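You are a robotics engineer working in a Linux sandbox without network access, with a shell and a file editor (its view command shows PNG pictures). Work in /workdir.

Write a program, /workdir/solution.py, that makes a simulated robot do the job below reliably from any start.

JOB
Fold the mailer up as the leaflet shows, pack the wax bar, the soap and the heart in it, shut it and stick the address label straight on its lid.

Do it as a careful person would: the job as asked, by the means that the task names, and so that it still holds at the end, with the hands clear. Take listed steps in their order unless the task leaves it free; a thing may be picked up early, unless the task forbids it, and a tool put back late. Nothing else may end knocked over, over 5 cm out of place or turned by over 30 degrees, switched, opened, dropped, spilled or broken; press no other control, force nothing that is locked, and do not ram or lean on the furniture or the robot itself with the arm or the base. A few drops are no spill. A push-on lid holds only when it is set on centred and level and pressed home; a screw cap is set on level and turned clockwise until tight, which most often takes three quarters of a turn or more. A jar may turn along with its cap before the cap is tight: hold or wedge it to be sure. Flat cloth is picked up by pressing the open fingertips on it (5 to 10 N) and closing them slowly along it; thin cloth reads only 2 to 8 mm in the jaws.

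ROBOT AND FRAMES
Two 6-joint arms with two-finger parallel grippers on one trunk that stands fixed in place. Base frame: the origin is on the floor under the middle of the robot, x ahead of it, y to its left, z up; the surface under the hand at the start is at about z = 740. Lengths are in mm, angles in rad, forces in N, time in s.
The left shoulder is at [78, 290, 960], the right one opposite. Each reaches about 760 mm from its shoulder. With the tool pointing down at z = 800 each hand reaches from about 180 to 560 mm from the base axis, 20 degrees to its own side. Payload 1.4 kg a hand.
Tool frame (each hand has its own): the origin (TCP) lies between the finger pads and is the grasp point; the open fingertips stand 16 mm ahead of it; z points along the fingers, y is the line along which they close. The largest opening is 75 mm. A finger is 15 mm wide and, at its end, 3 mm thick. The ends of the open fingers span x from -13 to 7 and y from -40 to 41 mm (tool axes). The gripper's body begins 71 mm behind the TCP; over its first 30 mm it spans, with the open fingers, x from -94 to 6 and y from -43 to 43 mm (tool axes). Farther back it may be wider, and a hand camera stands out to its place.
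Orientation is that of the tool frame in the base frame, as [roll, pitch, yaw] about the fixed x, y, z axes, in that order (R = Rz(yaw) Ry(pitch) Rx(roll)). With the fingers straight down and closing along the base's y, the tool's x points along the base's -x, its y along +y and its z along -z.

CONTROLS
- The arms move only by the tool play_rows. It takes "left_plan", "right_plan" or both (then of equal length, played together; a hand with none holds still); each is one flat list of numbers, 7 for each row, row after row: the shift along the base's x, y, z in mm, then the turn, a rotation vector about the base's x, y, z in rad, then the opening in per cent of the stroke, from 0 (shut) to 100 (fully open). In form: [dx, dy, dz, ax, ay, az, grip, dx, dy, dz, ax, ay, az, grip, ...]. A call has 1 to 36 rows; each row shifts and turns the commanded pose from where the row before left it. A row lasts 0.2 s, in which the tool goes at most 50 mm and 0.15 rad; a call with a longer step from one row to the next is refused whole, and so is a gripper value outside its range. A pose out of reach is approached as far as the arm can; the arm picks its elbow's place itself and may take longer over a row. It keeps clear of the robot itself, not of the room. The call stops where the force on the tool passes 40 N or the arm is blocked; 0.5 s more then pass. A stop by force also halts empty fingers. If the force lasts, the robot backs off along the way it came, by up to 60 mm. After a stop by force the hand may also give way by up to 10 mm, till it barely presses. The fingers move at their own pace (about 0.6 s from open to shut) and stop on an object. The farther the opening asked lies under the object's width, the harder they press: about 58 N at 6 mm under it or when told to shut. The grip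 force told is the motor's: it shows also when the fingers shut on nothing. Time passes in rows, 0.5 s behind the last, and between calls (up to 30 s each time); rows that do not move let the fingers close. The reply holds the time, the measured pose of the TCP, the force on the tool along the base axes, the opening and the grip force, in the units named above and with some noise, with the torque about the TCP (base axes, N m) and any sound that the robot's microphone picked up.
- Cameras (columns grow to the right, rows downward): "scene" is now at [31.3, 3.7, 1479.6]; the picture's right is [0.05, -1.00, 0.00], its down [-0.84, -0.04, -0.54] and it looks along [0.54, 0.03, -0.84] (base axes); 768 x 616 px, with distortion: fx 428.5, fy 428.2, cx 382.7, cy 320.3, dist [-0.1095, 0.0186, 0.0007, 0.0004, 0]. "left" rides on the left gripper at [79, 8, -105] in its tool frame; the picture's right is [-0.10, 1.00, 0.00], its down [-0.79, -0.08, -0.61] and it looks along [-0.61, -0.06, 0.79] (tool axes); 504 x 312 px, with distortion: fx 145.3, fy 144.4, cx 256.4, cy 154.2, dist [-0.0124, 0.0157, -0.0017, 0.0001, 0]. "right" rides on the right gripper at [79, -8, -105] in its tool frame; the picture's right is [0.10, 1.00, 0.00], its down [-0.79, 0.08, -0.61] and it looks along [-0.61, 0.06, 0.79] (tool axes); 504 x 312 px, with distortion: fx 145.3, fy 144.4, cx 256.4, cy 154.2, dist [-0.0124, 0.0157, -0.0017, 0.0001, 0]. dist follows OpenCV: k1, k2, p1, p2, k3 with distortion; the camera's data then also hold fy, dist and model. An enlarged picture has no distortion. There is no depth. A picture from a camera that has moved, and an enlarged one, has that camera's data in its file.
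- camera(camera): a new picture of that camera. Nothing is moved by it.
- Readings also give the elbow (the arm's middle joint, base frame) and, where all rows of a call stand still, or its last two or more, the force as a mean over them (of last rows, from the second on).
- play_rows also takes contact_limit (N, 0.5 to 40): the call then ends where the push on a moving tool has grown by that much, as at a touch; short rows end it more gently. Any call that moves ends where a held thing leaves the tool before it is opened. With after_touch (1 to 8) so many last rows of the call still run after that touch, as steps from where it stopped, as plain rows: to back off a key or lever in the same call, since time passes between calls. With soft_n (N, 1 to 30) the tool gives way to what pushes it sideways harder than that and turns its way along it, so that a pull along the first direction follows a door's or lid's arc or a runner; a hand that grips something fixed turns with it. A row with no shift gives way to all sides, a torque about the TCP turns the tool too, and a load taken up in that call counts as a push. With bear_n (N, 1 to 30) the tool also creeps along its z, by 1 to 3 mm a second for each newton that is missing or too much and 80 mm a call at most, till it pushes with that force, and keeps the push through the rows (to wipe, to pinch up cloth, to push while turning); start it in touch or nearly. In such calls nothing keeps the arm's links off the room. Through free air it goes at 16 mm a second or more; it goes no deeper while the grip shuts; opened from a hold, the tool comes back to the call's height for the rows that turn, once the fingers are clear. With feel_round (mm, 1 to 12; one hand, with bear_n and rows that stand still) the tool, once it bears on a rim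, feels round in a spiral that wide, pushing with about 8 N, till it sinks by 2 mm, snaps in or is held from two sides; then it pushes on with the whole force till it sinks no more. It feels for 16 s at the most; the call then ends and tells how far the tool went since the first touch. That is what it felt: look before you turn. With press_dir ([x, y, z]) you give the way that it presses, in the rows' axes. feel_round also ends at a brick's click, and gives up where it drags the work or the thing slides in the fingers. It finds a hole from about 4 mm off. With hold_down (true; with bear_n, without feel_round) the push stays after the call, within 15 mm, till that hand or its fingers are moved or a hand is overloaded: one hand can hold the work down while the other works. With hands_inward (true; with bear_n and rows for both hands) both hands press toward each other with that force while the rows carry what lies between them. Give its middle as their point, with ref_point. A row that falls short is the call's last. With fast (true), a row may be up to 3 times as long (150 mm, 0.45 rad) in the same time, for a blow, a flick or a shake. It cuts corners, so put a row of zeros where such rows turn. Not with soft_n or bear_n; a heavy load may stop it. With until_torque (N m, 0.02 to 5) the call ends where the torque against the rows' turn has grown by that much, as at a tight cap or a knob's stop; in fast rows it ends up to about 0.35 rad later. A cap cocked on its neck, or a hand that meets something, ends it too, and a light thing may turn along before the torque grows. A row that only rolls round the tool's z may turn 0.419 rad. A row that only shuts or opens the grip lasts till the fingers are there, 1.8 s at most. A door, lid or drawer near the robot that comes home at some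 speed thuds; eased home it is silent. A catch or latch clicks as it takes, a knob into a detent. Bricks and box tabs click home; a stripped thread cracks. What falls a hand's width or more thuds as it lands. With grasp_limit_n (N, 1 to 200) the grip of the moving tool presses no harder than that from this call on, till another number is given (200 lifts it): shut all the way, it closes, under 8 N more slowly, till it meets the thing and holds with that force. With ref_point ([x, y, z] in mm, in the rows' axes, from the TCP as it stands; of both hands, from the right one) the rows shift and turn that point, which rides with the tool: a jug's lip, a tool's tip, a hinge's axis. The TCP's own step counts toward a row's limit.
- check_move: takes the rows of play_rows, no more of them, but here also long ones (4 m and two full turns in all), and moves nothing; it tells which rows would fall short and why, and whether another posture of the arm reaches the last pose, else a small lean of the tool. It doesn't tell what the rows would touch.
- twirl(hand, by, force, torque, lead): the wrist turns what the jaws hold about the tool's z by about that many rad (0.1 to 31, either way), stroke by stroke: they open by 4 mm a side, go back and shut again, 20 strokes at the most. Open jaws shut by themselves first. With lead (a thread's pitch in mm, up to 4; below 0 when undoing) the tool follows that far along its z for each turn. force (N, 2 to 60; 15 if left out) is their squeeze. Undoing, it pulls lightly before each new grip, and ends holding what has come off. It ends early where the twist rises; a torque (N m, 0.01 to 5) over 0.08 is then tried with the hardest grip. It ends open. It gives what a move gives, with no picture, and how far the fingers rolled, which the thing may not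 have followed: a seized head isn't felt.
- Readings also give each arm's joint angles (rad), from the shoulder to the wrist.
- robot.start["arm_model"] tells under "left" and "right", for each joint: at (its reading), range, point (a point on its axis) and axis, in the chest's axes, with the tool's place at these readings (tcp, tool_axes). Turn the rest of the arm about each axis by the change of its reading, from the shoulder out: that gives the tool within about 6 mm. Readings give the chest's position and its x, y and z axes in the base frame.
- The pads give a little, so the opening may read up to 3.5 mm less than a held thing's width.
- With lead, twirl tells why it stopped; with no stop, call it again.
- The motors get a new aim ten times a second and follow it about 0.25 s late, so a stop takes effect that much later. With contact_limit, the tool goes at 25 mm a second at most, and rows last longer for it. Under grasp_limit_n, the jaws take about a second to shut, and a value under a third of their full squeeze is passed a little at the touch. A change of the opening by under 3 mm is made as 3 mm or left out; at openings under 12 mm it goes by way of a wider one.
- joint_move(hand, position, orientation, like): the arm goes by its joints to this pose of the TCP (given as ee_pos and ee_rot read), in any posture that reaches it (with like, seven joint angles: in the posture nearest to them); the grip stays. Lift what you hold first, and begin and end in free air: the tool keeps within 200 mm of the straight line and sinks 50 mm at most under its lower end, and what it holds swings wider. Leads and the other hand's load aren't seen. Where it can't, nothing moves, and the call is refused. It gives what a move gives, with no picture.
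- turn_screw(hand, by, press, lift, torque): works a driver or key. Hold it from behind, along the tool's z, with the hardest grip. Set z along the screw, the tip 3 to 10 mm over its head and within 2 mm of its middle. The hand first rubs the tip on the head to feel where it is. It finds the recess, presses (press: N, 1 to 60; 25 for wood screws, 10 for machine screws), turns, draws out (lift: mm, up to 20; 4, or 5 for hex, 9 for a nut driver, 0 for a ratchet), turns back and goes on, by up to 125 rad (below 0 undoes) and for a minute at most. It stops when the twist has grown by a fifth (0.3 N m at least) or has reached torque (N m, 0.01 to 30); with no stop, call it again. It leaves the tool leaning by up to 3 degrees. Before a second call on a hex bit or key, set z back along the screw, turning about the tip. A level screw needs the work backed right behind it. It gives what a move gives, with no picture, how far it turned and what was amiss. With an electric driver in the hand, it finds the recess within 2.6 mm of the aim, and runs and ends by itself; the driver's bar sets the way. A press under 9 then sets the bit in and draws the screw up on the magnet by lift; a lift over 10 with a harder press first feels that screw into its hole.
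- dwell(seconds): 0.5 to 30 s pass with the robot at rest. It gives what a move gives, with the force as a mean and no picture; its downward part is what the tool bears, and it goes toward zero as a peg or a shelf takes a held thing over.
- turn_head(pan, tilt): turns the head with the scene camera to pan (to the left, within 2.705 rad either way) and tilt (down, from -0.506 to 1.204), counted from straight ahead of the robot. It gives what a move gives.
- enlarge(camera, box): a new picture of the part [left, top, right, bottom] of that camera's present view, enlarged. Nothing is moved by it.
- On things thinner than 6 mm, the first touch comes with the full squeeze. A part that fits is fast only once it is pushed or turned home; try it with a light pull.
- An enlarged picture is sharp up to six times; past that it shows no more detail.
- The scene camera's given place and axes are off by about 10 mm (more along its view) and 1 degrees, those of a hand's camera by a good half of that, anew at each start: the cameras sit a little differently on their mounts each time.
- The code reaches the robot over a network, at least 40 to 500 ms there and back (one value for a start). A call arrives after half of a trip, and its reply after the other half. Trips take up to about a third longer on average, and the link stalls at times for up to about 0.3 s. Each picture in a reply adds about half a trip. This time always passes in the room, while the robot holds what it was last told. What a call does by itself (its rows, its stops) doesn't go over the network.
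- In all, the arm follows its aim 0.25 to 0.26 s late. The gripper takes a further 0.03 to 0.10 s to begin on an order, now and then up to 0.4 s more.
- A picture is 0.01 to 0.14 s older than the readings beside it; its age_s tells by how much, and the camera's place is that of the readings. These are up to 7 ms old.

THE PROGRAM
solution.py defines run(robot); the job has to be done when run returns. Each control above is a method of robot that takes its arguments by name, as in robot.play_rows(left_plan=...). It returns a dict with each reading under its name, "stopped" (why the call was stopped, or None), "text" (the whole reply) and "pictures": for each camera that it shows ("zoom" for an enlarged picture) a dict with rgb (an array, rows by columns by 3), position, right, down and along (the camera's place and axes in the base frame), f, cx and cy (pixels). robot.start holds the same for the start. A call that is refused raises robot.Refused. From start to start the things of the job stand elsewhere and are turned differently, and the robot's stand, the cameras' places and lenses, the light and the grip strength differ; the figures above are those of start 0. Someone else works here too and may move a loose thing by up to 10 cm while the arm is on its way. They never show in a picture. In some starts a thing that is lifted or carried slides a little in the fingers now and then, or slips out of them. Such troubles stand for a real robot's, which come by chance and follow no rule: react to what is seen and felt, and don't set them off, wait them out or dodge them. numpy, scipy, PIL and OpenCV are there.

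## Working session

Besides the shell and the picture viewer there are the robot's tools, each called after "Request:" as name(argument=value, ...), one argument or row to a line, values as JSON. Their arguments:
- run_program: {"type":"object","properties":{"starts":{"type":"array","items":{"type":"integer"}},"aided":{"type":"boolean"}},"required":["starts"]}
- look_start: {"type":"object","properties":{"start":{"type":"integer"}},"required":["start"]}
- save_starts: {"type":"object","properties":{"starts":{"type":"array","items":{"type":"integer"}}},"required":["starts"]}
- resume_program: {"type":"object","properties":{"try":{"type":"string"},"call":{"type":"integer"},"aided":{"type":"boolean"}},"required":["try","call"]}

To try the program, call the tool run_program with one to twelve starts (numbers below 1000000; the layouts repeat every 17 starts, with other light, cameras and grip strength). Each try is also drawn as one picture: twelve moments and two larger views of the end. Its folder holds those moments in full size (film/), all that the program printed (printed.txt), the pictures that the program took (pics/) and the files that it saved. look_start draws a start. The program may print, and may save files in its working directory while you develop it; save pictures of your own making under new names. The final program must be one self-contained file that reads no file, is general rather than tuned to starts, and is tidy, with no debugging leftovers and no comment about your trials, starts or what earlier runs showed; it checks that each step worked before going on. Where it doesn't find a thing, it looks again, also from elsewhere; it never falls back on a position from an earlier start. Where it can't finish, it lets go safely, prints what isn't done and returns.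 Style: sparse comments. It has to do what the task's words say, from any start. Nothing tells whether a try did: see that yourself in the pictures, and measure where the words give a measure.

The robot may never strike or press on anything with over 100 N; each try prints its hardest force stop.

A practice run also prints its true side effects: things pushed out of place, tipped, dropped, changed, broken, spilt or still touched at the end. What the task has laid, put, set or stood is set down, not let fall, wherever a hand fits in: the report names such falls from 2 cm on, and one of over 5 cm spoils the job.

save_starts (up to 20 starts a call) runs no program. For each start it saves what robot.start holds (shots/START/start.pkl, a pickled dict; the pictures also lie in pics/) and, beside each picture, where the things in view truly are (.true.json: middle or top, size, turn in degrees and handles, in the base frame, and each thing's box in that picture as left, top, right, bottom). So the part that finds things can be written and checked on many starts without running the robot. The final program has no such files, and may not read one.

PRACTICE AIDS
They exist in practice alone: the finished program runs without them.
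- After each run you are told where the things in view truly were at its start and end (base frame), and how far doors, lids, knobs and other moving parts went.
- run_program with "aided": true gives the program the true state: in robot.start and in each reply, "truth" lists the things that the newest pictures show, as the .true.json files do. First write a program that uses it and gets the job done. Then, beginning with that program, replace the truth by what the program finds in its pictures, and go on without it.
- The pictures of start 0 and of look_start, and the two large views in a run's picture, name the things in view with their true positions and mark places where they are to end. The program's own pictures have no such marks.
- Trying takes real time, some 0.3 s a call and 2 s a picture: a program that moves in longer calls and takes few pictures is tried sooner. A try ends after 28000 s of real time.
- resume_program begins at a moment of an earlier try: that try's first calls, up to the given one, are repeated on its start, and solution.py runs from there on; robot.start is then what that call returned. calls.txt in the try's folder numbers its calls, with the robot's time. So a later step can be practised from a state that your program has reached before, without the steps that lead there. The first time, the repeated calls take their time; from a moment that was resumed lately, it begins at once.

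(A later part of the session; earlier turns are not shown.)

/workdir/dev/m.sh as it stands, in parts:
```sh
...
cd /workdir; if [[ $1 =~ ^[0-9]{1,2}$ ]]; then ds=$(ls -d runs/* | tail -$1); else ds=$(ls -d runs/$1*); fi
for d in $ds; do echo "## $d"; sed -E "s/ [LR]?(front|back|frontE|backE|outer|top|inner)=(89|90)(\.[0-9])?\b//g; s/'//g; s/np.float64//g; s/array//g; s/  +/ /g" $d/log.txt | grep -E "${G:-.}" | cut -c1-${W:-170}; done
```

```bash
cd /workdir && cl(){ sed -E "s/'//g; s/np.float64//g; s/array//g; s/  +/ /g; s/\[ /[/g; s/ R\[.*//; s/ [LR](frontE|backE)=[-0-9.]+//g" | cut -c1-${W:-210}; }; echo "#101"; sed -n '/==== 5/,$p' runs/090_start101/log.txt | cl | head -62; echo; for d in runs/090*; do echo $d; grep -E 'behind|stand|stood' $d/log.txt | cl; done | head -50
```

```text
#101
==== 5 rolling the left wall
look 0.96 [384.1 -1.1 -90.5] front=79.9 back=67.3 front=80
look 0.98 [397.7 0.4 -90.2] front=87.1 back=68.0 front=87 @=(408, -12, 741, -91, 0)
285 behind L[-75.2 143.7 110.7] e[0.8 -3.9 -0.3] f[0.2 0.6 0.2] g0.0
287 stand back=92 @=(408, -12, 742, -91, 0) L[-75.1 60.7 141.2] e[0.9 -5.5 -0.9] f[-0. 0.1 0.2] g0.0
289 stood back=86 @=(408, -12, 741, -91, 0) L[-152.9 93. 183.2] e[-0.7 -0.3 0.5] f[0.5 0.4 -0.1] g0.0
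292 under L[-211.7 -40.6 6.8] e[0.3 -2.6 -0.2] f[-0.2 0.2 0.3] g0.0
293 down L[-211.8 -40.7 6.5] e[0.2 -2.7 -0.5] f[-0.3 0.2 0.3] g0.0
306 up L[-81.8 -35.5 53.6] e[-2.9 -1.3 -0.4] f[-0. 0.7 -3.7] g57.5
307 rest L[-177.7 -35.4 136.5] e[-1.3 -0.4 0.5] f[0.8 0.4 -0.6] g20.7
look 0.79 [399.6 -1.7 -90.2] front=87.1 back=83.7 Louter=51.7 Ltop=49.0 Linner=4.0 back=83 Louter=50 @=(410, -14, 741, -91, 0)
314 behind L[-75.4 112.8 131.3] e[0.6 -1.9 0.4] f[0.7 1. 0.1] g0.0
316 stand Linner=2 Ltop=48 back=91 @=(410, -14, 742, -91, 0) L[-74.9 63.1 141.3] e[1.1 -3.2 -0.9] f[-0.4 -0.4 0. ] g0.0
318 stood back=86 @=(410, -14, 741, -91, 0) L[-152.9 92.7 181.6] e[-0.8 -0.6 -1. ] f[0.1 -0. 0.1] g0.0
go left 1 0.0
320 cup L[-78.3 -36.4 69.3] e[1. -1.4 0.4] f[1.8 0.2 -1. ] g54.3
324 over L[-79. -36.3 40.6] e[0.9 -1.3 3.7] f[2.9 1. -5.2] g40.0
326 low L[-88.5 -32.1 18. ] e[3.9 2.9 5. ] f[-0. 0.4 -2.3] g31.5
327 shut L[-93.8 -32.4 17.6] e[0.2 2.6 3.6] f[1.1 0.1 -1.9] g8.7
328 open L[-96.3 -35.3 17.6] e[-2.5 -0.3 -0.4] f[0.3 0.2 -0.2] g14.7
 TEXT 329 heard: click, click
329 light L[-94.5 -34.3 19.6] e[-0.7 0.7 1.6] f[0.3 0.2 -1. ] g9.0
330 down L[-95. -34.1 14.2] e[-1.2 0.9 9.2] f[1.6 1. -5.6] g9.0
331 off L[-111.3 -35.9 124.6] e[-1.3 -0.9 -0.4] f[0.2 0.1 -0.1] g68.8
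look 0.58 [399.9 -35.4 -90.3] front=87.1 back=88.7 Louter=56.9 Ltop=55.8 Linner=55.4 back=88 Linner=98 Ltop=81 Louter=90 @=(410, -15, 742, -92, 0)
335 cup L[-107.1 -31.1 54.9] e[-27.8 3.9 -14.1] f[11.1 0.1 -3.1] g55.0
339 over L[-108.3 -31.9 35.1] e[-28.5 3.1 -1.8] f[10.2 -0.7 -5.6] g41.4
341 low L[-124.3 -34.1 17.4] e[-31.9 0.9 4.4] f[4.9 -1. -1.4] g32.2
342 shut L[-122.5 -36.1 17.9] e[-28.5 -1.1 3.9] f[4.2 0.1 -3.7] g9.7
343 open L[-125. -35.4 17.7] e[-2.5 -0.4 -0.3] f[0.3 0.1 -0.1] g14.7
344 light L[-124.2 -35.6 17.1] e[-1.7 -0.6 -0.9] f[-0. 0.1 0.3] g9.0
345 down L[-123.7 -36.3 15.3] e[-1.2 -1.3 10.3] f[1.6 1.3 -6.3] g9.0
346 low L[-124. -38.8 10.5] e[-31.6 -3.8 -2.5] f[4.2 -0.6 1.4] g31.5
347 shut L[-121.5 -39.6 12.3] e[-27.5 -4.6 -1.7] f[3.5 0.3 -1.1] g9.4
348 open L[-123.7 -35.1 17.5] e[-2.3 -0.1 -0.5] f[0.3 -0.2 0.2] g15.4
349 light L[-122.9 -35. 17.9] e[-1.4 -0. -0.1] f[0. -0.1 0. ] g8.7
350 down L[-123. -36.7 4.8] e[-1.6 -1.7 -0.2] f[0.1 0.3 -0.3] g9.2
351 low L[-121.9 -38.6 10.6] e[-29.5 -3.6 -2.4] f[4. -0.6 1.4] g32.0
352 shut L[-120.5 -39.7 12.4] e[-26.5 -4.7 -1.6] f[3.5 0.3 -1.1] g9.4
353 open L[-122.7 -35.4 17.3] e[-2.1 -0.4 -0.7] f[0.2 -0. 0.3] g14.5
354 light L[-121.9 -35.9 17. ] e[-1.4 -0.9 -1. ] f[-0.2 0. 0.5] g9.2
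355 down L[-122.5 -36.7 4.5] e[-2. -1.7 -0.5] f[0. 0.2 -0. ] g9.2
356 off L[-111.9 -34.1 126.2] e[-1.9 0.9 1.2] f[0.5 0.2 -0.9] g69.0
look 0.66 [401.1 -10.0 -90.7] front=87.1 back=88.4 Louter=88.5 Ltop=87.7 Linner=87.7 Linner=93 Ltop=86 @=(410, -22, 742, -92, 0)
look 0.82 [400.6 -9.5 -91.1] front=87.6 back=88.4 Louter=88.5 Ltop=87.7 Linner=87.7 @=(410, -22, 741, -92, 0)
go left 4 0.0
look 0.94 [400.7 -9.4 -91.2] front=87.6 back=88.4 Louter=88.5 Ltop=87.7 Linner=87.7
366 on L[-92.5 -22.1 65.8] e[-0.1 -1.1 1.3] f[-0. 0.3 -5.8] g0.0
367 f12 L[-92.8 -21.9 65.5] e[-0.4 -0.9 0.9] f[0.1 -0. -12.6] g0.0
368 f19 L[-92.6 -21.7 64.2] e[-0.2 -0.7 -0.4] f[0.2 -0.7 -19. ] g0.0
371 on L[-90.1 -22.7 65. ] e[-1.2 -1.1 0.4] f[0.1 0.2 -5.4] g0.0
372 f12 L[-88.9 -22.9 64.6] e[-0. -1.2 0. ] f[0.1 -0.2 -12.3] g0.0
373 f19 L[-90.5 -22.4 63.7] e[-1.6 -0.8 -0.9] f[0.2 -0.8 -18.7] g0.0
378 on L[-94. -23.8 65.3] e[-0.5 -1.8 0.1] f[0.1 0.3 -5.4] g0.0
379 f12 L[-95.2 -23.3 64.8] e[-1.7 -1.3 -0.4] f[0.2 -0.2 -12. ] g0.0
380 f19 L[-95.2 -22.3 64.3] e[-1.7 -0.4 -0.9] f[0.2 -0.9 -18.6] g0.0
381 off L[-96.6 -28.9 143.9] e[-2.3 -0.3 0.7] f[0.3 0.1 -0.2] g0.0
look 0.78 [400.2 -9.3 -91.1] front=88.0 back=88.1 Louter=88.9 Ltop=87.2 Linner=87.3 Ltop=93
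RETRY the tabs havent clicked home
look 0.77 [400.2 -9.3 -91.1] front=88.0 back=88.1 Louter=88.9 Ltop=87.2 Linner=87.3 
look 0.68 [400.1 -9.3 -91.1] front=88.0 back=88.1 Louter=88.9 Ltop=87.2 Linner=87.3 
look 0.65 [397.7 -3.1 -90.6] front=88.5 back=88.2 Louter=88.9 Ltop=87.2 Linner=87.3 Linner=87 @=(408, -15, 742, -92, 0)

runs/090_start100
runs/090_start101
285 behind L[-75.2 143.7 110.7] e[0.8 -3.9 -0.3] f[0.2 0.6 0.2] g0.0
287 stand back=92 @=(408, -12, 742, -91, 0) L[-75.1 60.7 141.2] e[0.9 -5.5 -0.9] f[-0. 0.1 0.2] g0.0
289 stood back=86 @=(408, -12, 741, -91, 0) L[-152.9 93. 183.2] e[-0.7 -0.3 0.5] f[0.5 0.4 -0.1] g0.0
314 behind L[-75.4 112.8 131.3] e[0.6 -1.9 0.4] f[0.7 1. 0.1] g0.0
316 stand Linner=2 Ltop=48 back=91 @=(410, -14, 742, -91, 0) L[-74.9 63.1 141.3] e[1.1 -3.2 -0.9] f[-0.4 -0.4 0. ] g0.0
318 stood back=86 @=(410, -14, 741, -91, 0) L[-152.9 92.7 181.6] e[-0.8 -0.6 -1. ] f[0.1 -0. 0.1] g0.0
runs/090_start102
253 behind L[-74.8 145.8 112. ] e[1.2 0.1 -0.5] f[-0.6 -0.2 0.2] g0.0
255 stand back=92 @=(402, -6, 742, -91, 0) L[-73.4 61.2 141.6] e[2.6 -5. -0.6] f[-1.1 -0.4 0.4] g0.0
257 stood back=86 @=(402, -6, 741, -91, 0) L[-151.6 92.9 181.2] e[0.5 -0.4 -1.4] f[-0.4 -0.2 0.4] g0.0
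282 behind @=(403, -8, 741, -91, 0) L[-73.9 116.4 132.8] e[2.1 0.3 2.5] f[-0.7 -0.6 0.1] g0.8
284 stand Linner=4 back=92 Ltop=45 @=(403, -8, 742, -91, 0) L[-74.5 63.4 141.1] e[1.5 -2.9 -1.1] f[-0.7 -0.6 0.4] g0.8
286 stood back=86 @=(403, -8, 741, -91, 0) L[-150.9 93. 183. ] e[1.2 -0.3 0.3] f[-0.2 0.2 0.2] g0.8
runs/090_start103
326 behind L[-74.4 141.9 117.2] e[1.6 -1.4 2.9] f[0.5 0.7 -0.2] g0.6
328 stand back=92 @=(404, -2, 742, -90, 0) L[-73.7 60.2 144.1] e[2.3 -6. 1.9] f[-0.3 -0.2 0. ] g0.6
330 stood back=88 @=(404, -2, 741, -90, 0) L[-152.1 91.6 184.5] e[0. -1.7 1.9] f[0.3 -0.1 -0.2] g0.6
runs/090_start104
280 behind L[-75.7 138.4 111.8] e[0.3 -2.6 -4.2] f[-0.1 0.8 0.3] g0.3
282 stand back=92 @=(394, 1, 742, -90, 0) L[-76.1 61.3 136. ] e[-0.1 -4.9 -6.2] f[-1. -0.4 0.7] g0.3
284 stood back=89 @=(394, 1, 741, -90, 0) L[-153.7 93. 177.8] e[-1.6 -0.3 -4.8] f[-0.4 -0.5 0.6] g0.3
runs/090_start105
294 behind L[-75.7 138.7 114.1] e[0.3 -5. -0.1] f[0.4 0.7 0. ] g0.0
296 stand Llid wing=2 back=92 @=(401, 4, 742, -90, 0) L[-74.2 60.4 140.2] e[1.8 -5.9 -2. ] f[-0.9 -0.3 0.5] g0.0
298 stood back=88 @=(401, 4, 741, -90, 0) L[-153.8 90.7 180.8] e[-1.7 -2.6 -1.8] f[0.2 -0.3 0.1] g0.0
runs/090_start66
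283 behind L[-77.7 147.8 119.2] e[-1.7 0.1 8.2] f[1.4 0.2 -1.1] g0.0
285 stand back=92 @=(392, 6, 742, -90, 0) L[-77. 63.8 146.7] e[-1. -2.4 4.5] f[1.2 -0.4 -0.9] g0.0
287 stood back=87 @=(392, 6, 741, -90, 0) L[-154.8 94.9 188.2] e[-2.6 1.6 5.6] f[1.7 0.3 -1.2] g0.0
312 behind Linner=2 L[-76.9 116.6 139.9] e[-0.9 1.4 9.2] f[1.4 0.1 -1.2] g0.0
314 stand back=92 @=(399, 4, 742, -90, 0) L[-78.5 62.6 148.4] e[-2.5 -3.6 6.2] f[2.4 0.3 -1.4] g0.0
316 stood back=87 @=(399, 4, 741, -90, 0) L[-156. 94.6 191.6] e[-3.8 1.4 9. ] f[3. 1.3 -1.9] g0.0
runs/090_start80
261 behind L[-74.7 138.6 114. ] e[1.3 -0.8 -3.2] f[-0.4 0.3 0.6] g0.0
263 stand back=92 L[-74.1 64.1 137.5] e[1.9 -2.2 -4.6] f[-2.1 -1.3 0.9] g0.0
265 stood back=89 L[-153.5 94.5 180.2] e[-1.3 1.2 -2.5] f[-0.3 -0.9 0.4] g0.0
runs/090_start87
319 behind L[-74.7 139. 116.1] e[1.3 -2.5 0.3] f[0.7 1.4 -0.1] g0.0
321 stand back=92 @=(393, 1, 742, -90, 0) L[-75.8 62.4 141.3] e[0.2 -3.9 -0.9] f[0.4 0.3 -0.1] g0.0
323 stood back=88 @=(393, 1, 741, -90, 0) L[-151.5 94.2 181.8] e[0.6 0.9 -0.9] f[-0.2 0.1 0.3] g0.0
runs/090_start93
287 behind L[-74.6 138.2 113.7] e[1.4 -2.3 -2.7] f[-1. -0.3 0.4] g0.0
289 stand back=92 @=(407, 3, 742, -89, 0) L[-73.8 62.2 139.4] e[2.2 -4.1 -2.8] f[-1.2 -0.5 0.7] g0.0
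291 stood back=88 @=(407, 3, 741, -89, 0) L[-152. 92.4 181. ] e[0.1 -0.8 -1.7] f[-0.2 0.1 0.2] g0.0
runs/090_start95
275 behind L[-74.7 146.5 113.8] e[1.3 2.3 0.1] f[-0.4 -0.1 0.2] g0.0
277 stand back=92 @=(392, -1, 742, -91, 0) L[-74.6 63.9 138.4] e[1.4 -2.3 -3.8] f[-0.9 -0.3 0.6] g0.0
279 stood back=88 @=(392, -1, 741, -91, 0) L[-153.7 95.6 179. ] e[-1.6 2.3 -3.6] f[-0. -0.1 0.3] g0.0
```

```bash
cd /workdir && wc -l src/*.py && cat src/fold.py
```

```text
  178 src/bench.py
   10 src/blank.py
   62 src/calib.py
  226 src/fold.py
  283 src/goods.py
  102 src/kin.py
  163 src/label.py
  232 src/main.py
  141 src/model.py
  274 src/rig.py
   95 src/shut.py
  120 src/slide.py
  148 src/track.py
  143 src/vis0.py
 2177 total


GRIP = 15


def get_under_lid(b, up, push):
    """Rolls a finger under the end of the tuck and lifts the lid on it. Tells whether the lid came up."""
    rig, offset = b.rig, up * Z

    def roll(p, lean, force=(0, 0, 0), lean_x=0):
        return b.way(p + offset, (lean_x, lean, 180), force, off=(0, -2, 0))

    def lifted(angle, lean, y=293, push=push, lean_x=0):
        p = b.on("tuck", (-30, y, 0), {"back": angle, "lid": angle, "tuck": angle / 4})[0]
        inward = unit(vec(-30, 59, 0) - p)
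        return roll(p, lean, push * inward + 0.1 * angle * np.cross(inward, X), lean_x)

    before, edge = vec(-30, 301, 0), vec(-30, 294, 0)
    b.go(L, roll(before + (0, 2, 45), -20))
    rig.move({L: [roll(before + (0, 1, 15), -20), roll(before, -20), roll(before, -20, (0, 0, -2))]}, 8); Q(b, 'table', None, [L])
    rig.move({L: [roll(edge, -20, force) for force in ((0, -1, -2), (0, -4, -2), (0, -4, -1.5))]}, 4)
    rig.move({L: roll(edge, -20, (0, -3, -1))}, 4); Q(b, 'edge', None, [L])
    felt = (rig.tip(L) - roll(edge, -20).t[:3, 3]) @ b.mailer.place[:3, :3]
    offset = offset + np.clip(felt * (0, 1, 0.6), (0, -6, -1), (0, 0, 2))
    rolling = [roll(edge, -5, (0, -3, -0.5)), lifted(0.5, 5), lifted(1.5, 20), lifted(2.5, 56), lifted(4, 62, 275, 1)]
    rig.move({L: rolling}, 4); Q(b, 'rolled', None, [L])
    rig.move({L: [lifted(8, 62, 275, 0, -20), b.way((-30, 255, 80), (-33, 65, 183))]}, 8); Q(b, 'under', (0, 90, 10), [L])
    return b.look(("back", 0, 40), ("lid", 0, 30), ("tuck", 0, 20))["back"] > 6


def raise_back(b, most):
    """Lifts the lid on a finger and pushes the back wall over."""
    rig = b.rig

    def at(angle, force=0.0):
        return b.push("back", {"back": angle}, (-30, 104, -1.5), (0, max(135 - angle, 5), 180), force)

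    b.press(R, (-25, -42, 2), (-1, -53, 179), 15)
    if b.mailer.angle["back"] < 25:
        under = any(get_under_lid(b, *how) for how in ((1, 3.5), (2, 5), (0, 4.5)))
        expect(under, "the finger doesn't get under the lid")
        arc = ((226, 91, (-32, 72, 185)), (181, 87, (-28, 72, 185)), (135, 87, (-24, 71, 180)), (102, 80, (-15, 57, 180)), (73, 68, (-10, 45, 180)))
        rig.move({L: [b.way((-30, y, z), lean) for y, z, lean in arc]}, 10)
    else:
        b.go(L, Way(backed(at(b.mailer.angle["back"] - 20).t, 50), 0))
    rig.move({R: Way(force=-20 * Z)})
    rig.move({L: [at(a, 2) for a in (85, 100, 112, 125)] + [at(138, 8), at(most, 12)]}, 12)
    rig.ask("dwell", seconds=4); Q(b, 'over', (0, 50, 40), [L])
    away = [b.way((-30, 120, 50), (-10, 55, 180)), b.way((-30, 200, 120), (-10, 45, 180))]
    rig.move({L: [at(a) for a in (140, 130, 115, 100, 85)] + away}, 14)
    b.mailer = b.mailer.bent({"back": 85, "lid": 0, "tuck": 0, "left back ear": -15, "right back ear": -15})
    b.leave(R)


def raise_front(b):
    rig, a = b.rig, b.mailer.angle
    grab = b.push("tuck", {}, (-30, 275, CARD / 2), (-25, 90 - a["back"] - a["lid"] - a["tuck"], 180), gap=50)
    b.approach(L, Way(backed(grab.t, 50), 50))
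    rig.move({L: grab}, 15)
    rig.grip(L, 0, grasp_limit_n=GRIP)
    expect(rig.width(L) > 1, "the tuck is not in the fingers")
    level_again = b.carry(L, level(425, 45, -25), about(PANELS["back"].crease, -24))
    low = (0, -54, 180)
    b.go(R, b.way((-35, -140, 40), low))
    rig.move({R: [b.way((-35, -135, 7), low), b.way((-35, -102, 5), low)]}, 12)
    rig.move({L: level_again}, 10)
    b.leave(L, 50, 10, gap=40)
    b.press(L, (-30, 16, 2), (-22, 3, 180), 22, 16)
    b.look(("front", 5, 35), ("back", 65, 95))
    over_front(b)


def over_front(b):
    rig = b.rig

    def at(angle, force=0):
        return b.push("front", {"front": angle}, (-35, -102, -1.5), (0, -curve(angle, {110: 56, 130: 50}), 180), force)

    b.fold(R, [at(a, curve(a, {20: 4, 40: 6, 90: 6, 110: 3.5, 130: 3.5, 140: 8})) for a in range(20, 141, 10)]); S(b, 'over')
    rig.move({R: [at(a) for a in (130, 110, 90, 65)] + [b.way((-35, -140, 75), (0, -45, 180))]}, 14)
    b.leave(L)


def hold_front(b, x, lean):
    """Pinches the front wall with the hand that doesn't work on this side, and stands the wall up."""
    rig, hand, angle = b.rig, b.holder, b.mailer.angle["front"]
    grab = b.push("front", {}, (x, -96, CARD / 2), (lean, 0, 180), gap=36)
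    grab.t = pose(grab.t[:3, 3], about(b.mailer.crease("front"), angle - 90)[:3, :3] @ grab.t[:3, :3])
    b.approach(hand, Way(backed(grab.t, 25, 35), 36))
    rig.move({hand: grab}, 12)
    rig.grip(hand, 0, grasp_limit_n=GRIP)
    expect(rig.width(hand) > 1, "the front wall is not in the fingers")
    if angle < 86:
        rig.move({hand: about(b.mailer.crease("front"), 87 - angle) @ grab.t})
        b.mailer.angle["front"] = 87


# Where the finger pushes each ear, and how the hand leans as the ear's angle grows.
# A back ear takes two pushes: the hand has to turn on the way, and can't do so beside the lid's wing.
EARS = (("front ear", (137, -92, -2), {0: (35, -18, -6), 40: (41, -22, -12), 80: (52, -7, -11), 120: (46, 5, -10),
                                       160: (36, 10, -10)}),
        ("back ear", (140, 87, -2), {0: (58, 10, -80), 35: (60, -1, -86), 75: (53, -33, -99)}),
        ("back ear", (140, 87, -2), {45: (53, -18, 25), 90: (48, -22, 3), 120: (43, -18, -8), 160: (37, -26, -16)}))


def fold_ears(b):
    rig, hand = b.rig, b.worker
    for ear, p, leans in EARS:
        def at(angle, force=0.0):
            return b.push(ear, {ear: angle}, p, curve(angle, leans), force)

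        now, most = b.mailer.angle[b.name(ear)], max(leans)
        rest = 0.61 * most
        if now > rest - 15:
            continue
        before = at(now - 25)
        b.go(hand, Way(backed(before.t, 45, 15), 0))
        rig.move({hand: [before, at(now, 1)]}, 12); Q(b, 'touch', (95 * b.side, 60, 60))
        b.fold(hand, [at(a, curve(a, {75: 2.0, 100: 1.2})) for a in (*range(0, most - 5, 15), most) if a > now + 5]); Q(b, ear, (95 * b.side, 60, 60))
        away = shifted(backed(at(rest - 13).t, 20), 50 * Z) if most > 90 else backed(at(rest - 20).t, 45)
        rig.move({hand: [at(a) for a in np.linspace(most - 10, rest, 3)] + [away]}, 14); Q(b, 'rest', (95 * b.side, 60, 60))
        b.mailer.angle[b.name(ear)] = rest


def side_way(b, outer, over, force=0.0):
    """The inner finger on the side flap, with the outer wall at an angle and the inner wall turned over from it."""
    total = outer + over
    gap = curve(total, {70: 0, 110: 60, 180: 60, 225: 44, 250: 28})
    lean = curve(total, {30: 50, 70: 40, 100: 30, 180: 20, 225: 10, 250: 3})
    top = min(0.7 * over, 90)
    angles, tilt = {"outer": outer, "top": top, "inner": over - top}, curve(total, {60: 0, 120: -10})
    return b.push("inner", angles, (208, -35, -1.5), (lean, tilt, -90), force, gap=gap, off=(0, gap / 2, 0))


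def raise_side(b):
    """Raises the outer side wall and breaks the creases at its top."""
    rig, hand = b.rig, b.worker
    held = rig.way[b.holder].t
    rig.move({b.holder: pose(held[:3, 3] + 22 * Z, turn(b.mailer.place[:3, 1], -6 * b.side) @ held[:3, :3])}, 10)
    low = (49, 0, -90)
    b.go(hand, b.way((255, -38, 40), low))
    rig.move({hand: [b.way((246, -38, 8), low), b.way((212, -38, 7), low)]}, 12); Q(b, 'under')
    rig.move({b.holder: [held, Way(force=-12 * Z)]}, 8); Q(b, 'down')
    rising = [side_way(b, a, 10, 1.5) for a in range(10, 91, 16)]
    b.fold(hand, rising + [side_way(b, 90, a, 3) for a in range(25, 101, 15)], 2)
    Q(b, 'up')
    back = [side_way(b, *a) for a in ((90, 80), (80, 55), (60, 35), (35, 25))]
    rig.move({hand: back + [shifted(back[-1].t, 60 * Z)]}, 14); Q(b, 'rest')


def stand_back(b):
    """Pushes the back wall upright by the lid; only then do its ears fit under the side wall's top."""
    rig, hand, back = b.rig, b.worker, b.mailer.angle["back"]

    def at(angle, force=0.0):
        return b.push("lid", {"back": angle}, (76, 200, -1), (58, curve(angle, {55: -10, 85: -5}), -90), force)

    b.go(hand, Way(backed(at(back - 16).t, 90), 0))
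    rig.move({hand: at(back - 16)}, 12); Q(b, 'behind', (60 * b.side, 60, 100))
    rig.move({hand: [at(back - 5, 0.3), at(88, 0.8), at(88, 0.8)]}, 6); Q(b, 'stand', (60 * b.side, 60, 100))
    rig.move({hand: [at(73), backed(at(73).t, 90)]}, 12); Q(b, 'stood', (60 * b.side, 60, 100))


def roll_side(b):
    """Holds the outer wall up with one finger, rolls the inner wall over with the other and squeezes the two."""
    rig, hand = b.rig, b.worker

    def cup(over, outer=90, force=(-2, 0, -3)):
        top = min(0.65 * over, 90)
        angles = {"outer": outer, "top": top, "inner": over - top}
        inner = b.on("inner", (207, -35, 0), angles)[0]
        outer = b.on("outer", (98.25 + curve(over, {50: 54, 90: 42, 135: 28, 160: 22}), -35, 0), angles)[0]
        dx, _, dz = outer - inner
        return b.way((inner + outer) / 2, (math.degrees(math.atan2(-dz, dx)), -12, -90), force, math.hypot(dx, dz))

    def astride(gap, z, lean=0):
        return b.way((98.5 + (62 - z) * max(-lean, 0) * DEG - max(gap, 9) / 2, -35, z), (lean, -12, -90), (-0.5, 0, 0), gap)

    first = cup(60, 85, (0, 0, 0))
    leaning = about(b.mailer.crease(b.name("outer")), b.mailer.angle[b.name("outer")] - 95)
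    before = pose(apply(leaning, first.t[:3, 3]), first.t[:3, :3])
    b.go(hand, Way(shifted(before, b.mailer.place[:3, :3] @ (36 * b.side, 0, 12)), first.gap))
    rig.move({hand: [before, first, cup(65, 90, (-2, 0, -1))]}, 10, grasp_limit_n=25); Q(b, 'cup')
    b.fold(hand, [cup(over) for over in range(80, 129, 16)], 0); Q(b, 'over')
    rig.move({hand: [astride(44, 26, 12), astride(40, 13), astride(40, 13, -11)]}, 5)
    for squeeze in (4, 6, 8):
        rig.move({hand: astride(31, 13, -11)}, 5, grasp_limit_n=25); Q(b, 'low')
        closing = [astride(22, 13, -9), astride(12, 13.5, -5), astride(0, 14, -1)]
        rig.move({hand: closing + [astride(0, 14, 2)] * 2 + [astride(0, 14)] * 3}, 2); Q(b, 'shut')
        draw_down(b, squeeze)
        if rig.clicked:
            break
    rig.move({hand: [Way(gap=20), Way(shifted(rig.way[hand].t, 3 * Z), 40), Way(shifted(rig.way[hand].t, 35 * Z), 60),
                     b.way((110, -35, 125), (15, -12, -90), gap=70)]}, 12, grasp_limit_n=GRIP); Q(b, 'off')


def draw_down(b, squeeze):
    """Slides a light grip down the rolled wall, which draws its tabs into the slots."""
    rig, hand = b.rig, b.worker
    wall = apply(inv(b.mailer.place), rig.tip(hand))[0] * b.side

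    def along(z, gap, force=0):
        return b.way((wall, -35, z), (0, -12, -90), (0, 0, -force), gap)

    rig.move({hand: [Way(gap=15)] * 2 + [along(18, 15)]}, 8); Q(b, 'open')
    rig.grip(hand, 0, grasp_limit_n=squeeze); Q(b, 'light')
    rig.move({hand: [along(5, 0, 19), along(5, 0, 19), along(5, 0)]}, 3); Q(b, 'down')


def seat_side(b):
    """Presses the side wall's top home, at other places too as long as the tabs haven't clicked."""
    rig, hand = b.rig, b.worker

    def at(x, z):
        return b.way((x, -22, z), (-2, -18, 0))

    b.approach(hand, at(93, 90))
    for x in (93, 90, 95):
        rig.move({hand: [Way(), at(x, 74)]}, 8)
        rig.settle(hand, at(x, 74).t[:3, 3])
        rig.move({hand: [Way(shifted(rig.way[hand].t, -9 * Z), force=-f * Z) for f in (0, 5)]}, 6); Q(b, 'on')
        for force in (12, 19):
            rig.move({hand: Way(force=-force * Z)}); Q(b, 'f%d' % force)
        if rig.clicked:
            break
    b.leave(hand); Q(b, 'off')
```

```bash
cd /workdir && cat src/main.py && cat src/bench.py
```

```text
def survey(rig):
    """Finds the table and the blank, and fits the cameras and the arms to it."""
    rig.travel({h: Way(PARK[h], 0) for h in HANDS})
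    rig.look_at(vec(450, 0, TABLE))
    for _ in range(3):
        blank = find_flat_blank(rig.scene_view())
        view = rig.close_up(apply(blank, (0, 60, 0)), 340)
        if not locate_camera(view, blank, (30, 20, 12, 8, 5, 3, 3))[0]:
            continue
        rig.scene_fix = inv(view.given) @ view.pose
        if all(calibrate_arm(rig, h, blank) for h in HANDS) and lies_at(see_flat(rig), blank, 3):
            break
    else:
        raise Failed("the flat mailer is not to be made out")
    shift = -np.append(np.mean([arm.x[6:8] for arm in rig.arm.values()], 0), 0)
    for hand, arm in rig.arm.items():
        arm.x[6:9] += shift
        rig.way[hand] = Way(shifted(rig.way[hand].t, shift), 0)
    rig.scene.pose = shifted(rig.scene.pose, shift)
    rig.scene_fix = inv(rig.scene.given) @ rig.scene.pose
    edge = find_table_edge(rig.scene); log('survey', edge, find_left_edge(rig.scene, edge), shift, brief(Mailer(blank)))
    return Bench(rig, Mailer(shifted(blank, shift)), edge, find_left_edge(rig.scene, edge))


TRIES = 4
PACKING = level(417, 45, -60)
FRONT, BACK, BACK_EAR, LID = ("front", 70, 100), ("back", 55, 100), ("back ear", -70, 140), ("lid", -12, 14)


def back_wall(b):
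    if b.mailer.angle["back"] < 10:
        b.mailer = slide_flat(b.rig, see_flat(b.rig), level(max(390, b.edge + 140), -10, 0), b.edge)
    raise_back(b, 156 + 3 * b.tries)
    b.park()
    angle = b.look(("back", 0, 90), ("left back ear+right back ear", -34, 0))
    expect(angle["back"] > 83.5 - 0.5 * b.tries, "the back wall doesn't stay up")


def front_wall(b):
    raise_front(b)
    b.park()
    expect(b.look(("front", 0, 120), BACK)["front"] > 68, "the front wall doesn't stay up")


def hold_at(b, place, x, press=8, lean=-40):
    if b.parked(b.holder):
        hold_front(b, x, lean)
    move_to(b, place, press)


def move_to(b, place, press):
    b.carry(b.holder, place)
    b.rig.move({b.holder: Way(force=-press * Z)})


def release(b):
    b.leave(b.holder, 30, 40, gap=36)
    b.park(b.holder)


def ears(b, hand, place):
    b.turn_to(hand)
    hold_at(b, place, -58)
    b.look(FRONT, BACK, BACK_EAR)
    fold_ears(b)
    b.park(hand)
    release(b)
    angle = b.look(FRONT, BACK, ("front ear", -30, 140), BACK_EAR)
    expect(min(angle[b.name("front ear")], angle[b.name("back ear")]) > 82, "an ear doesn't stay in")


def side_wall(b, hand, raised_at, rolled_at):
    b.turn_to(hand)
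    outer, rolled = b.name("outer"), ("outer+top+inner", 40, 90)
    if b.mailer.angle[outer] < 30:
        hold_at(b, raised_at, -20)
        if b.look(FRONT, BACK)["back"] < 84:
            stand_back(b)
        raise_side(b)
        b.park(hand)
        move_to(b, rolled_at, 10)
        b.mailer = b.mailer.bent({b.name("top"): 49, b.name("inner"): 4})
        expect(b.look(("outer", 0, 90), BACK)[outer] > 30, "the outer wall doesn't stay up")
    else:
        hold_at(b, rolled_at, -20, 10)
        b.look(FRONT, BACK)
    for _ in range(3):
        b.rig.clicked &= b.mailer.angle[outer] > 75
        if b.mailer.angle["back"] < 84:
            stand_back(b)
        roll_side(b)
        b.park(hand)
        b.mailer = b.mailer.bent({b.name("front ear"): 90, b.name("back ear"): 90})
        if b.look(rolled, BACK)[outer] > 75:
            break
    release(b)
    expect(b.look(FRONT)[outer] > 75, "the inner wall doesn't stay rolled in")
    seat_side(b)
    b.park(hand)
    expect(b.look(rolled, FRONT, BACK)[outer] > 84 and b.rig.clicked, "the tabs haven't clicked home")


def tuck(b):
    b.turn_to(R)
    hold_at(b, level(435, 95, -90), -45, 10, -46)
    b.look(("lid", -10, 10))
    fold_tuck(b)
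    b.park(R)
    expect(b.look(LID, ("tuck", 0, 56))["tuck"] > 25, "the tuck doesn't stay folded")
    b.mailer = b.mailer.bent({"tuck": 48})


def wing(b, hand, place):
    b.turn_to(hand)
    hold_at(b, place, -45, 10, -46)
    b.look(LID)
    fold_wing(b, 158 + 5 * b.tries)
    b.park(hand)
    if hand == L:
        b.carry(b.holder, PACKING)
    release(b)
    expect(b.look(LID, ("wing", 0, 110))[b.name("wing")] > 82, "the wing doesn't stay folded")


def bring_back(b):
    b.turn_to(L)
    if not lies_at(b.mailer, PACKING, 28):
        hold_at(b, PACKING, -45, 8, -46)
        release(b)
        b.look()


def pack(b):
    """Sets the wax bar and the soap down side by side, parts them and sets the heart between them, or else on them."""
    parted = drawn = 0
    for _ in range(14):
        inside = packed(b)
        left = [n for n in GOODS if n not in inside]
        astray = [(at[0], misplaced(n, *at)) for n, at in inside.items() if misplaced(n, *at).any()]
        if not left and (not astray or drawn == 4):
            return
        bring_back(b)
        if not left:
            draw_in(b, *astray[drawn % len(astray)])
            drawn += 1
        elif left[0] != "heart":
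            pack_good(b, left[0], {"wax bar": -35, "soap": 33}[left[0]], see_goods(b, left))
        else:
            low, high = inside["wax bar"][0] + 20.5, inside["soap"][0] - 23.5
            if high - low < 52 and parted < 2:
                make_room(b, (low + high) / 2, 47 + 6 * parted)
                parted += 1
            else:
                pack_good(b, "heart", (low + high) / 2, see_goods(b, left), THICK if high - low < 48 else 7)
        b.look()
    raise Failed("the goods don't stay in the mailer")


def shut(b):
    b.turn_to(L)
    if b.mailer.angle["lid"] < 15:
        bring_back(b)
    if b.mailer.angle["lid"] < 60:
        lead_lid(b)
    down = press_lid(b)
    b.go(L, b.way((110, 0, 190), (45, 0, 0), gap=62))
    from_side = b.rig.hand_view(L, [130, 30, 380, 185])
    hidden = arm_mask(from_side, shapes_now(b.rig))
    b.park()
    b.mailer = b.mailer.bent({"lid": 90.5, "tuck": 89})
    b.look()
    lid = scan_crease(from_side, hidden, b.mailer, ["lid"], (0, 90), ["tuck"]).angle["lid"]; log('lid', lid); keep(overlay(from_side, b.mailer, hidden))
    if lid < 75 or not down:
        b.mailer = b.mailer.bent({"lid": lid, "tuck": curve(lid, {55: 62, 70: 95})})
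        raise Failed("the lid doesn't stay shut")


def label(b):
    stick_label(b, take_label(b))


STEPS = (("moving the goods aside", clear_goods),
         ("raising the back wall", back_wall),
         ("raising the front wall", front_wall),
         ("folding the right ears", ears, R, level(400, 55, -90)),
         ("folding the left ears", ears, L, level(385, 0, -90)),
         ("rolling the left wall", side_wall, L, level(400, 0, -90), level(400, 0, -90)),
         ("rolling the right wall", side_wall, R, level(400, 150, -90), level(400, 60, -90)),
         ("folding the tuck", tuck),
         ("folding the right wing", wing, R, level(390, 50, -90)),
         ("folding the left wing", wing, L, level(380, -45, -90)),
         ("packing the goods", pack),
         ("shutting the lid", shut),
         ("sticking the label on", label),
         ("checking the label", check_label))


def let_go(b):
    rig = b.rig
    if rig.way[L].gap == 0 and rig.width(L) > 35 and b.mailer.angle["left wing"] > 60:
        set_down(b, shifted(rig.way[L].t, (TABLE + 8 - rig.tip(L)[2]) * Z), rig.width(L))
    for hand in (b.worker, b.holder):
        if not b.parked(hand):
            b.leave(hand, 30, 40, gap=min(rig.width(hand) + 20, 75))
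            b.park(hand)


def carry_out(b, step, *arguments):
    """Does a step. Where it fails, the hands let go, and it is begun again from what is seen then."""
    for b.tries in range(TRIES):
        try:
            if b.tries:
                b.look()
            return step(b, *arguments)
        except Exception as failure:
            print("Trouble:", failure); log('RETRY', failure)
            let_go(b)
    raise Failed("it failed again and again")


def run(robot):
    todo = list(STEPS)
    try:
        b = survey(Rig(robot))
        while todo:
            carry_out(b, *todo[0][1:])
            todo.pop(0)
        print("The mailer is folded, packed, shut and labelled.")
    except Exception as failure:
        print(f"Stopped, as {failure}. Not done:", ", ".join(name for name, *_ in todo))


def backed(t, back, up=0.0):
    return shifted(t @ pose((0, 0, -back)), up * Z)


def about(crease, angle):
    return crease @ pose((0, 0, 0), turn(Y, -angle)) @ inv(crease)


def lies_at(mailer, place, within):
    off, turned = np.linalg.norm(mailer.place[:3, 3] - place[:3, 3]), wrap(yaw_of(mailer.place) - yaw_of(place))
    return off < within and abs(turned) < within / 2


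def curve(x, table):
    values = np.array(list(table.values()), float)
    return np.apply_along_axis(lambda column: np.interp(x, list(table), column), 0, values)


def postures(path):
    for a, b in zip(path, path[1:]):
        yield from (a + (b - a) * s for s in np.linspace(1, 0, int(np.abs(b - a).max() * 10) + 2)[:-1])


class Bench:
    """The mailer as last seen, and the hands' ways in its coordinates. With side -1, left and right are swapped."""

    def __init__(self, rig, mailer, edge, left_edge):
        self.rig, self.mailer, self.edge, self.left_edge = rig, mailer, edge, left_edge
        self.tries = self.misses = 0
        self.turn_to(R)

    def turn_to(self, hand):
        self.worker, self.holder, self.side = hand, OTHER[hand], -SIDE[hand]

    def way(self, p, lean, force=(0, 0, 0), gap=0.0, off=(0, 0, 0)):
        s, place = self.side, self.mailer.place
        t = hand_pose(vec(s, 1, 1) * p, s * lean[0], lean[1], 90 + s * (lean[2] - 90))
        return Way(place @ t @ pose(-vec(1, s, 1) * off), gap, place[:3, :3] @ (vec(s, 1, 1) * force))

    def name(self, part):
        return part if part in PANELS else self.worker + " " + part

    def on(self, part, p, angles):
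        """The point p of the flat blank, and the part's inward normal, with the creases at these angles."""
        flip = vec(self.side, 1, 1)
        bent = self.mailer.angle | {self.name(n): a for n, a in angles.items()}
        t = Mailer(np.eye(4), bent).poses()[self.name(part)]
        return flip * apply(t, flip * p), flip * t[:3, 2]

    def push(self, part, angles, p, lean, force=0.0, **more):
        """The fingertips at the point p of a part as it stands at these angles, pushing it on."""
        point, normal = self.on(part, p, angles)
        return self.way(point, lean, force * normal, **more)

    def fold(self, hand, ways, hold=4.0):
        """Pushes along the ways, harder where the fingertips are pushed aside, and holds the last."""
        rig, extra = self.rig, np.zeros(3)
        for way in ways:
            rig.move({hand: Way(way.t, way.gap, way.force + extra)}, 6)
            miss, axis = way.t[:3, 3] - rig.tip(hand), way.t[:3, 2]
            extra = 0.75 * extra + 0.06 * (miss - axis * (miss @ axis))
            extra *= min(1.0, 2.5 / np.linalg.norm(extra))
            if DEEP: rig.close_up(rig.tip(hand), 80); show(rig, 'fold ' + angles(rig.robot)[0], self.mailer.place, [hand])
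        if hold:
            rig.ask("dwell", seconds=hold)

    def standing(self):
        """Points on what stands up of the mailer."""
        dots = self.mailer.dots()[::2]
        return np.concatenate([dots[dots[:, 2] > TABLE + 8], [self.mailer.place[:3, 3]]])

    def bring(self, hand, way, load=0):
        """Takes the hand, with a load of that radius, to the way, round the mailer, the other arm and the props."""
        rig, arm = self.rig, self.rig.arm[hand]
        other = Shape(rig.arm[OTHER[hand]], rig.at(OTHER[hand]), rig.width(OTHER[hand]))
        dots, gap = self.standing(), max(way.gap, rig.way[hand].gap, rig.width(hand))

        def room(q):
            shape = Shape(arm, arm.tip(q), gap)
            balls = shape.balls()
            low = balls[:, 2] - balls[:, 3] - TABLE
            feeder = np.maximum(balls[:, 1] - balls[:, 3] + 260, low - 80)
            leaflet = self.edge + 500 - balls[:, 0] - balls[:, 3]
            near = min(shape.distance(dots).min(), np.linalg.norm(dots - shape.t[:3, 3], axis=1).min() - load)
            return vec(near, shape.apart(other) - 10, shape.off_trunk(), low.min() - 15, min(feeder.min(), leaflet.min()))

        start, end = arm.nearest(rig.way[hand].t), arm.nearest(way.t)
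        near = [np.minimum(room(q), 22) - 2 for q in (start, end)]
        dice, best = np.random.RandomState(0), (-1e9, None)
        for i in range(80):
            bend = dice.randn(2, 6) * 0.35 + dice.randn(6) * 0.5 + (0, -0.9, -0.6, 0.9, 0, 0)
            vias = start + (end - start) * np.sort(dice.rand(2, 1), 0) + bend * min(i * 0.03, 0.6)
            vias = np.clip(vias, Q_MIN + (0.1, 0.1, 0.5, 0.1, 0.3, 0.1), Q_MAX - (0.1, 0.1, 0.1, 0.15, 0.3, 0.1))
            path, worst = [start, *vias, end] if i else [start, end], 0.0
            for q in postures(path):
                wanted = np.minimum(np.minimum(*[n + 25 * np.abs(q - e).max() for n, e in zip(near, (start, end))]), 20)
                worst = min(worst, (room(q) - wanted).min())
                if worst <= best[0]:
                    break
            best = max(best, (worst, path), key=lambda b: b[0])
            if worst == 0:
                break
        if i: log('go', hand, i, best[0])
        return rig.travel({hand: [Way(arm.tip(q), way.gap) for q in best[1][1:-1]] + [way]}, holding=load > 0)

    def go(self, hand, way):
        self.bring(hand, way)
        there = np.linalg.norm(self.rig.tip(hand) - way.t[:3, 3]) < 25
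        expect(there and not self.rig.reply["stopped"], "an arm was held up on its way")

    def parked(self, hand):
        return np.linalg.norm(self.rig.tip(hand) - PARK[hand][:3, 3]) < 40

    def unmoved(self):
        """Tells whether the mailer still lies where it did."""
        before = self.mailer
        self.look()
        if not lies_at(self.mailer, before.place, 12):
            return False
        self.mailer = before
        return True

    def approach(self, hand, way):
        self.go(hand, way)
        expect(not self.parked(OTHER[hand]) or self.unmoved(), "the mailer has been moved")

    def press(self, hand, p, lean, force, gap=0.0):
        """Holds the mailer down at p with the shut fingers."""
        down = self.way(p, lean, gap=gap)
        self.approach(hand, Way(backed(down.t, 20, 60), gap))
        self.rig.move({hand: backed(down.t, 6, 10)})
        self.rig.move({hand: [down, Way(force=-force * Z)]}, 8)

    def leave(self, hand, back=20, up=60, gap=None):
        rig = self.rig
        here = rig.at(hand)
        rig.way[hand] = Way(here, rig.way[hand].gap, rig.force(hand))
        rig.move({hand: [here, Way(gap=gap), backed(here, 12), backed(here, back), backed(here, back, up)]}, 25)

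    def park(self, *hands):
        for hand in (hands or HANDS) * 3:
            if not self.parked(hand):
                self.bring(hand, Way(PARK[hand], 0))
                self.rig.catch_up(hand)

    def look(self, *creases, radius=260):
        """Finds the mailer's place and the angles of the given creases, each within its range, anew."""
        rig = self.rig
        view = rig.close_up(apply(self.mailer.place, (0, 30, 60)), radius)
        hidden = arm_mask(view, shapes_now(rig))
        groups = [[self.name(n) for n in c[0].split("+")] for c in creases]

        def fit(mailer):
            mailer = fit_mailer(view, hidden, mailer, [], (14, 8))[0]
            for i, (_, *angles) in enumerate(creases):
                mailer = scan_crease(view, hidden, mailer, groups[i], angles, sum(groups[i + 1:], []))
            return fit_mailer(view, hidden, mailer, sum(groups, []))

        best = fit(self.mailer)
        if best[1] < 0.7:
            best = max(best, fit(search_mailer(view, hidden, self.mailer)), key=lambda b: b[1])
        log('look', best[1], brief(best[0]), *angles(rig.robot)); keep(overlay(view, best[0], hidden))
        if best[1] > 0.25:
            self.mailer = best[0]
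        else:
            expect(radius < 400, "the mailer is not to be made out")
            self.look(*creases, radius=420)
        return self.mailer.angle

    def carry(self, hand, place, tilt=np.eye(4)):
        """Slides the held mailer to another place and tilts it there. Gives the hand's pose without the tilt."""
        rig, start = self.rig, self.mailer.place
        held = inv(start) @ rig.way[hand].t
        rig.move({hand: [blend(start, place, s) @ held for s in np.linspace(0, 1, 5)] + [place @ tilt @ held]}, 12)
        self.mailer = Mailer(place, self.mailer.angle)
        return place @ held
```

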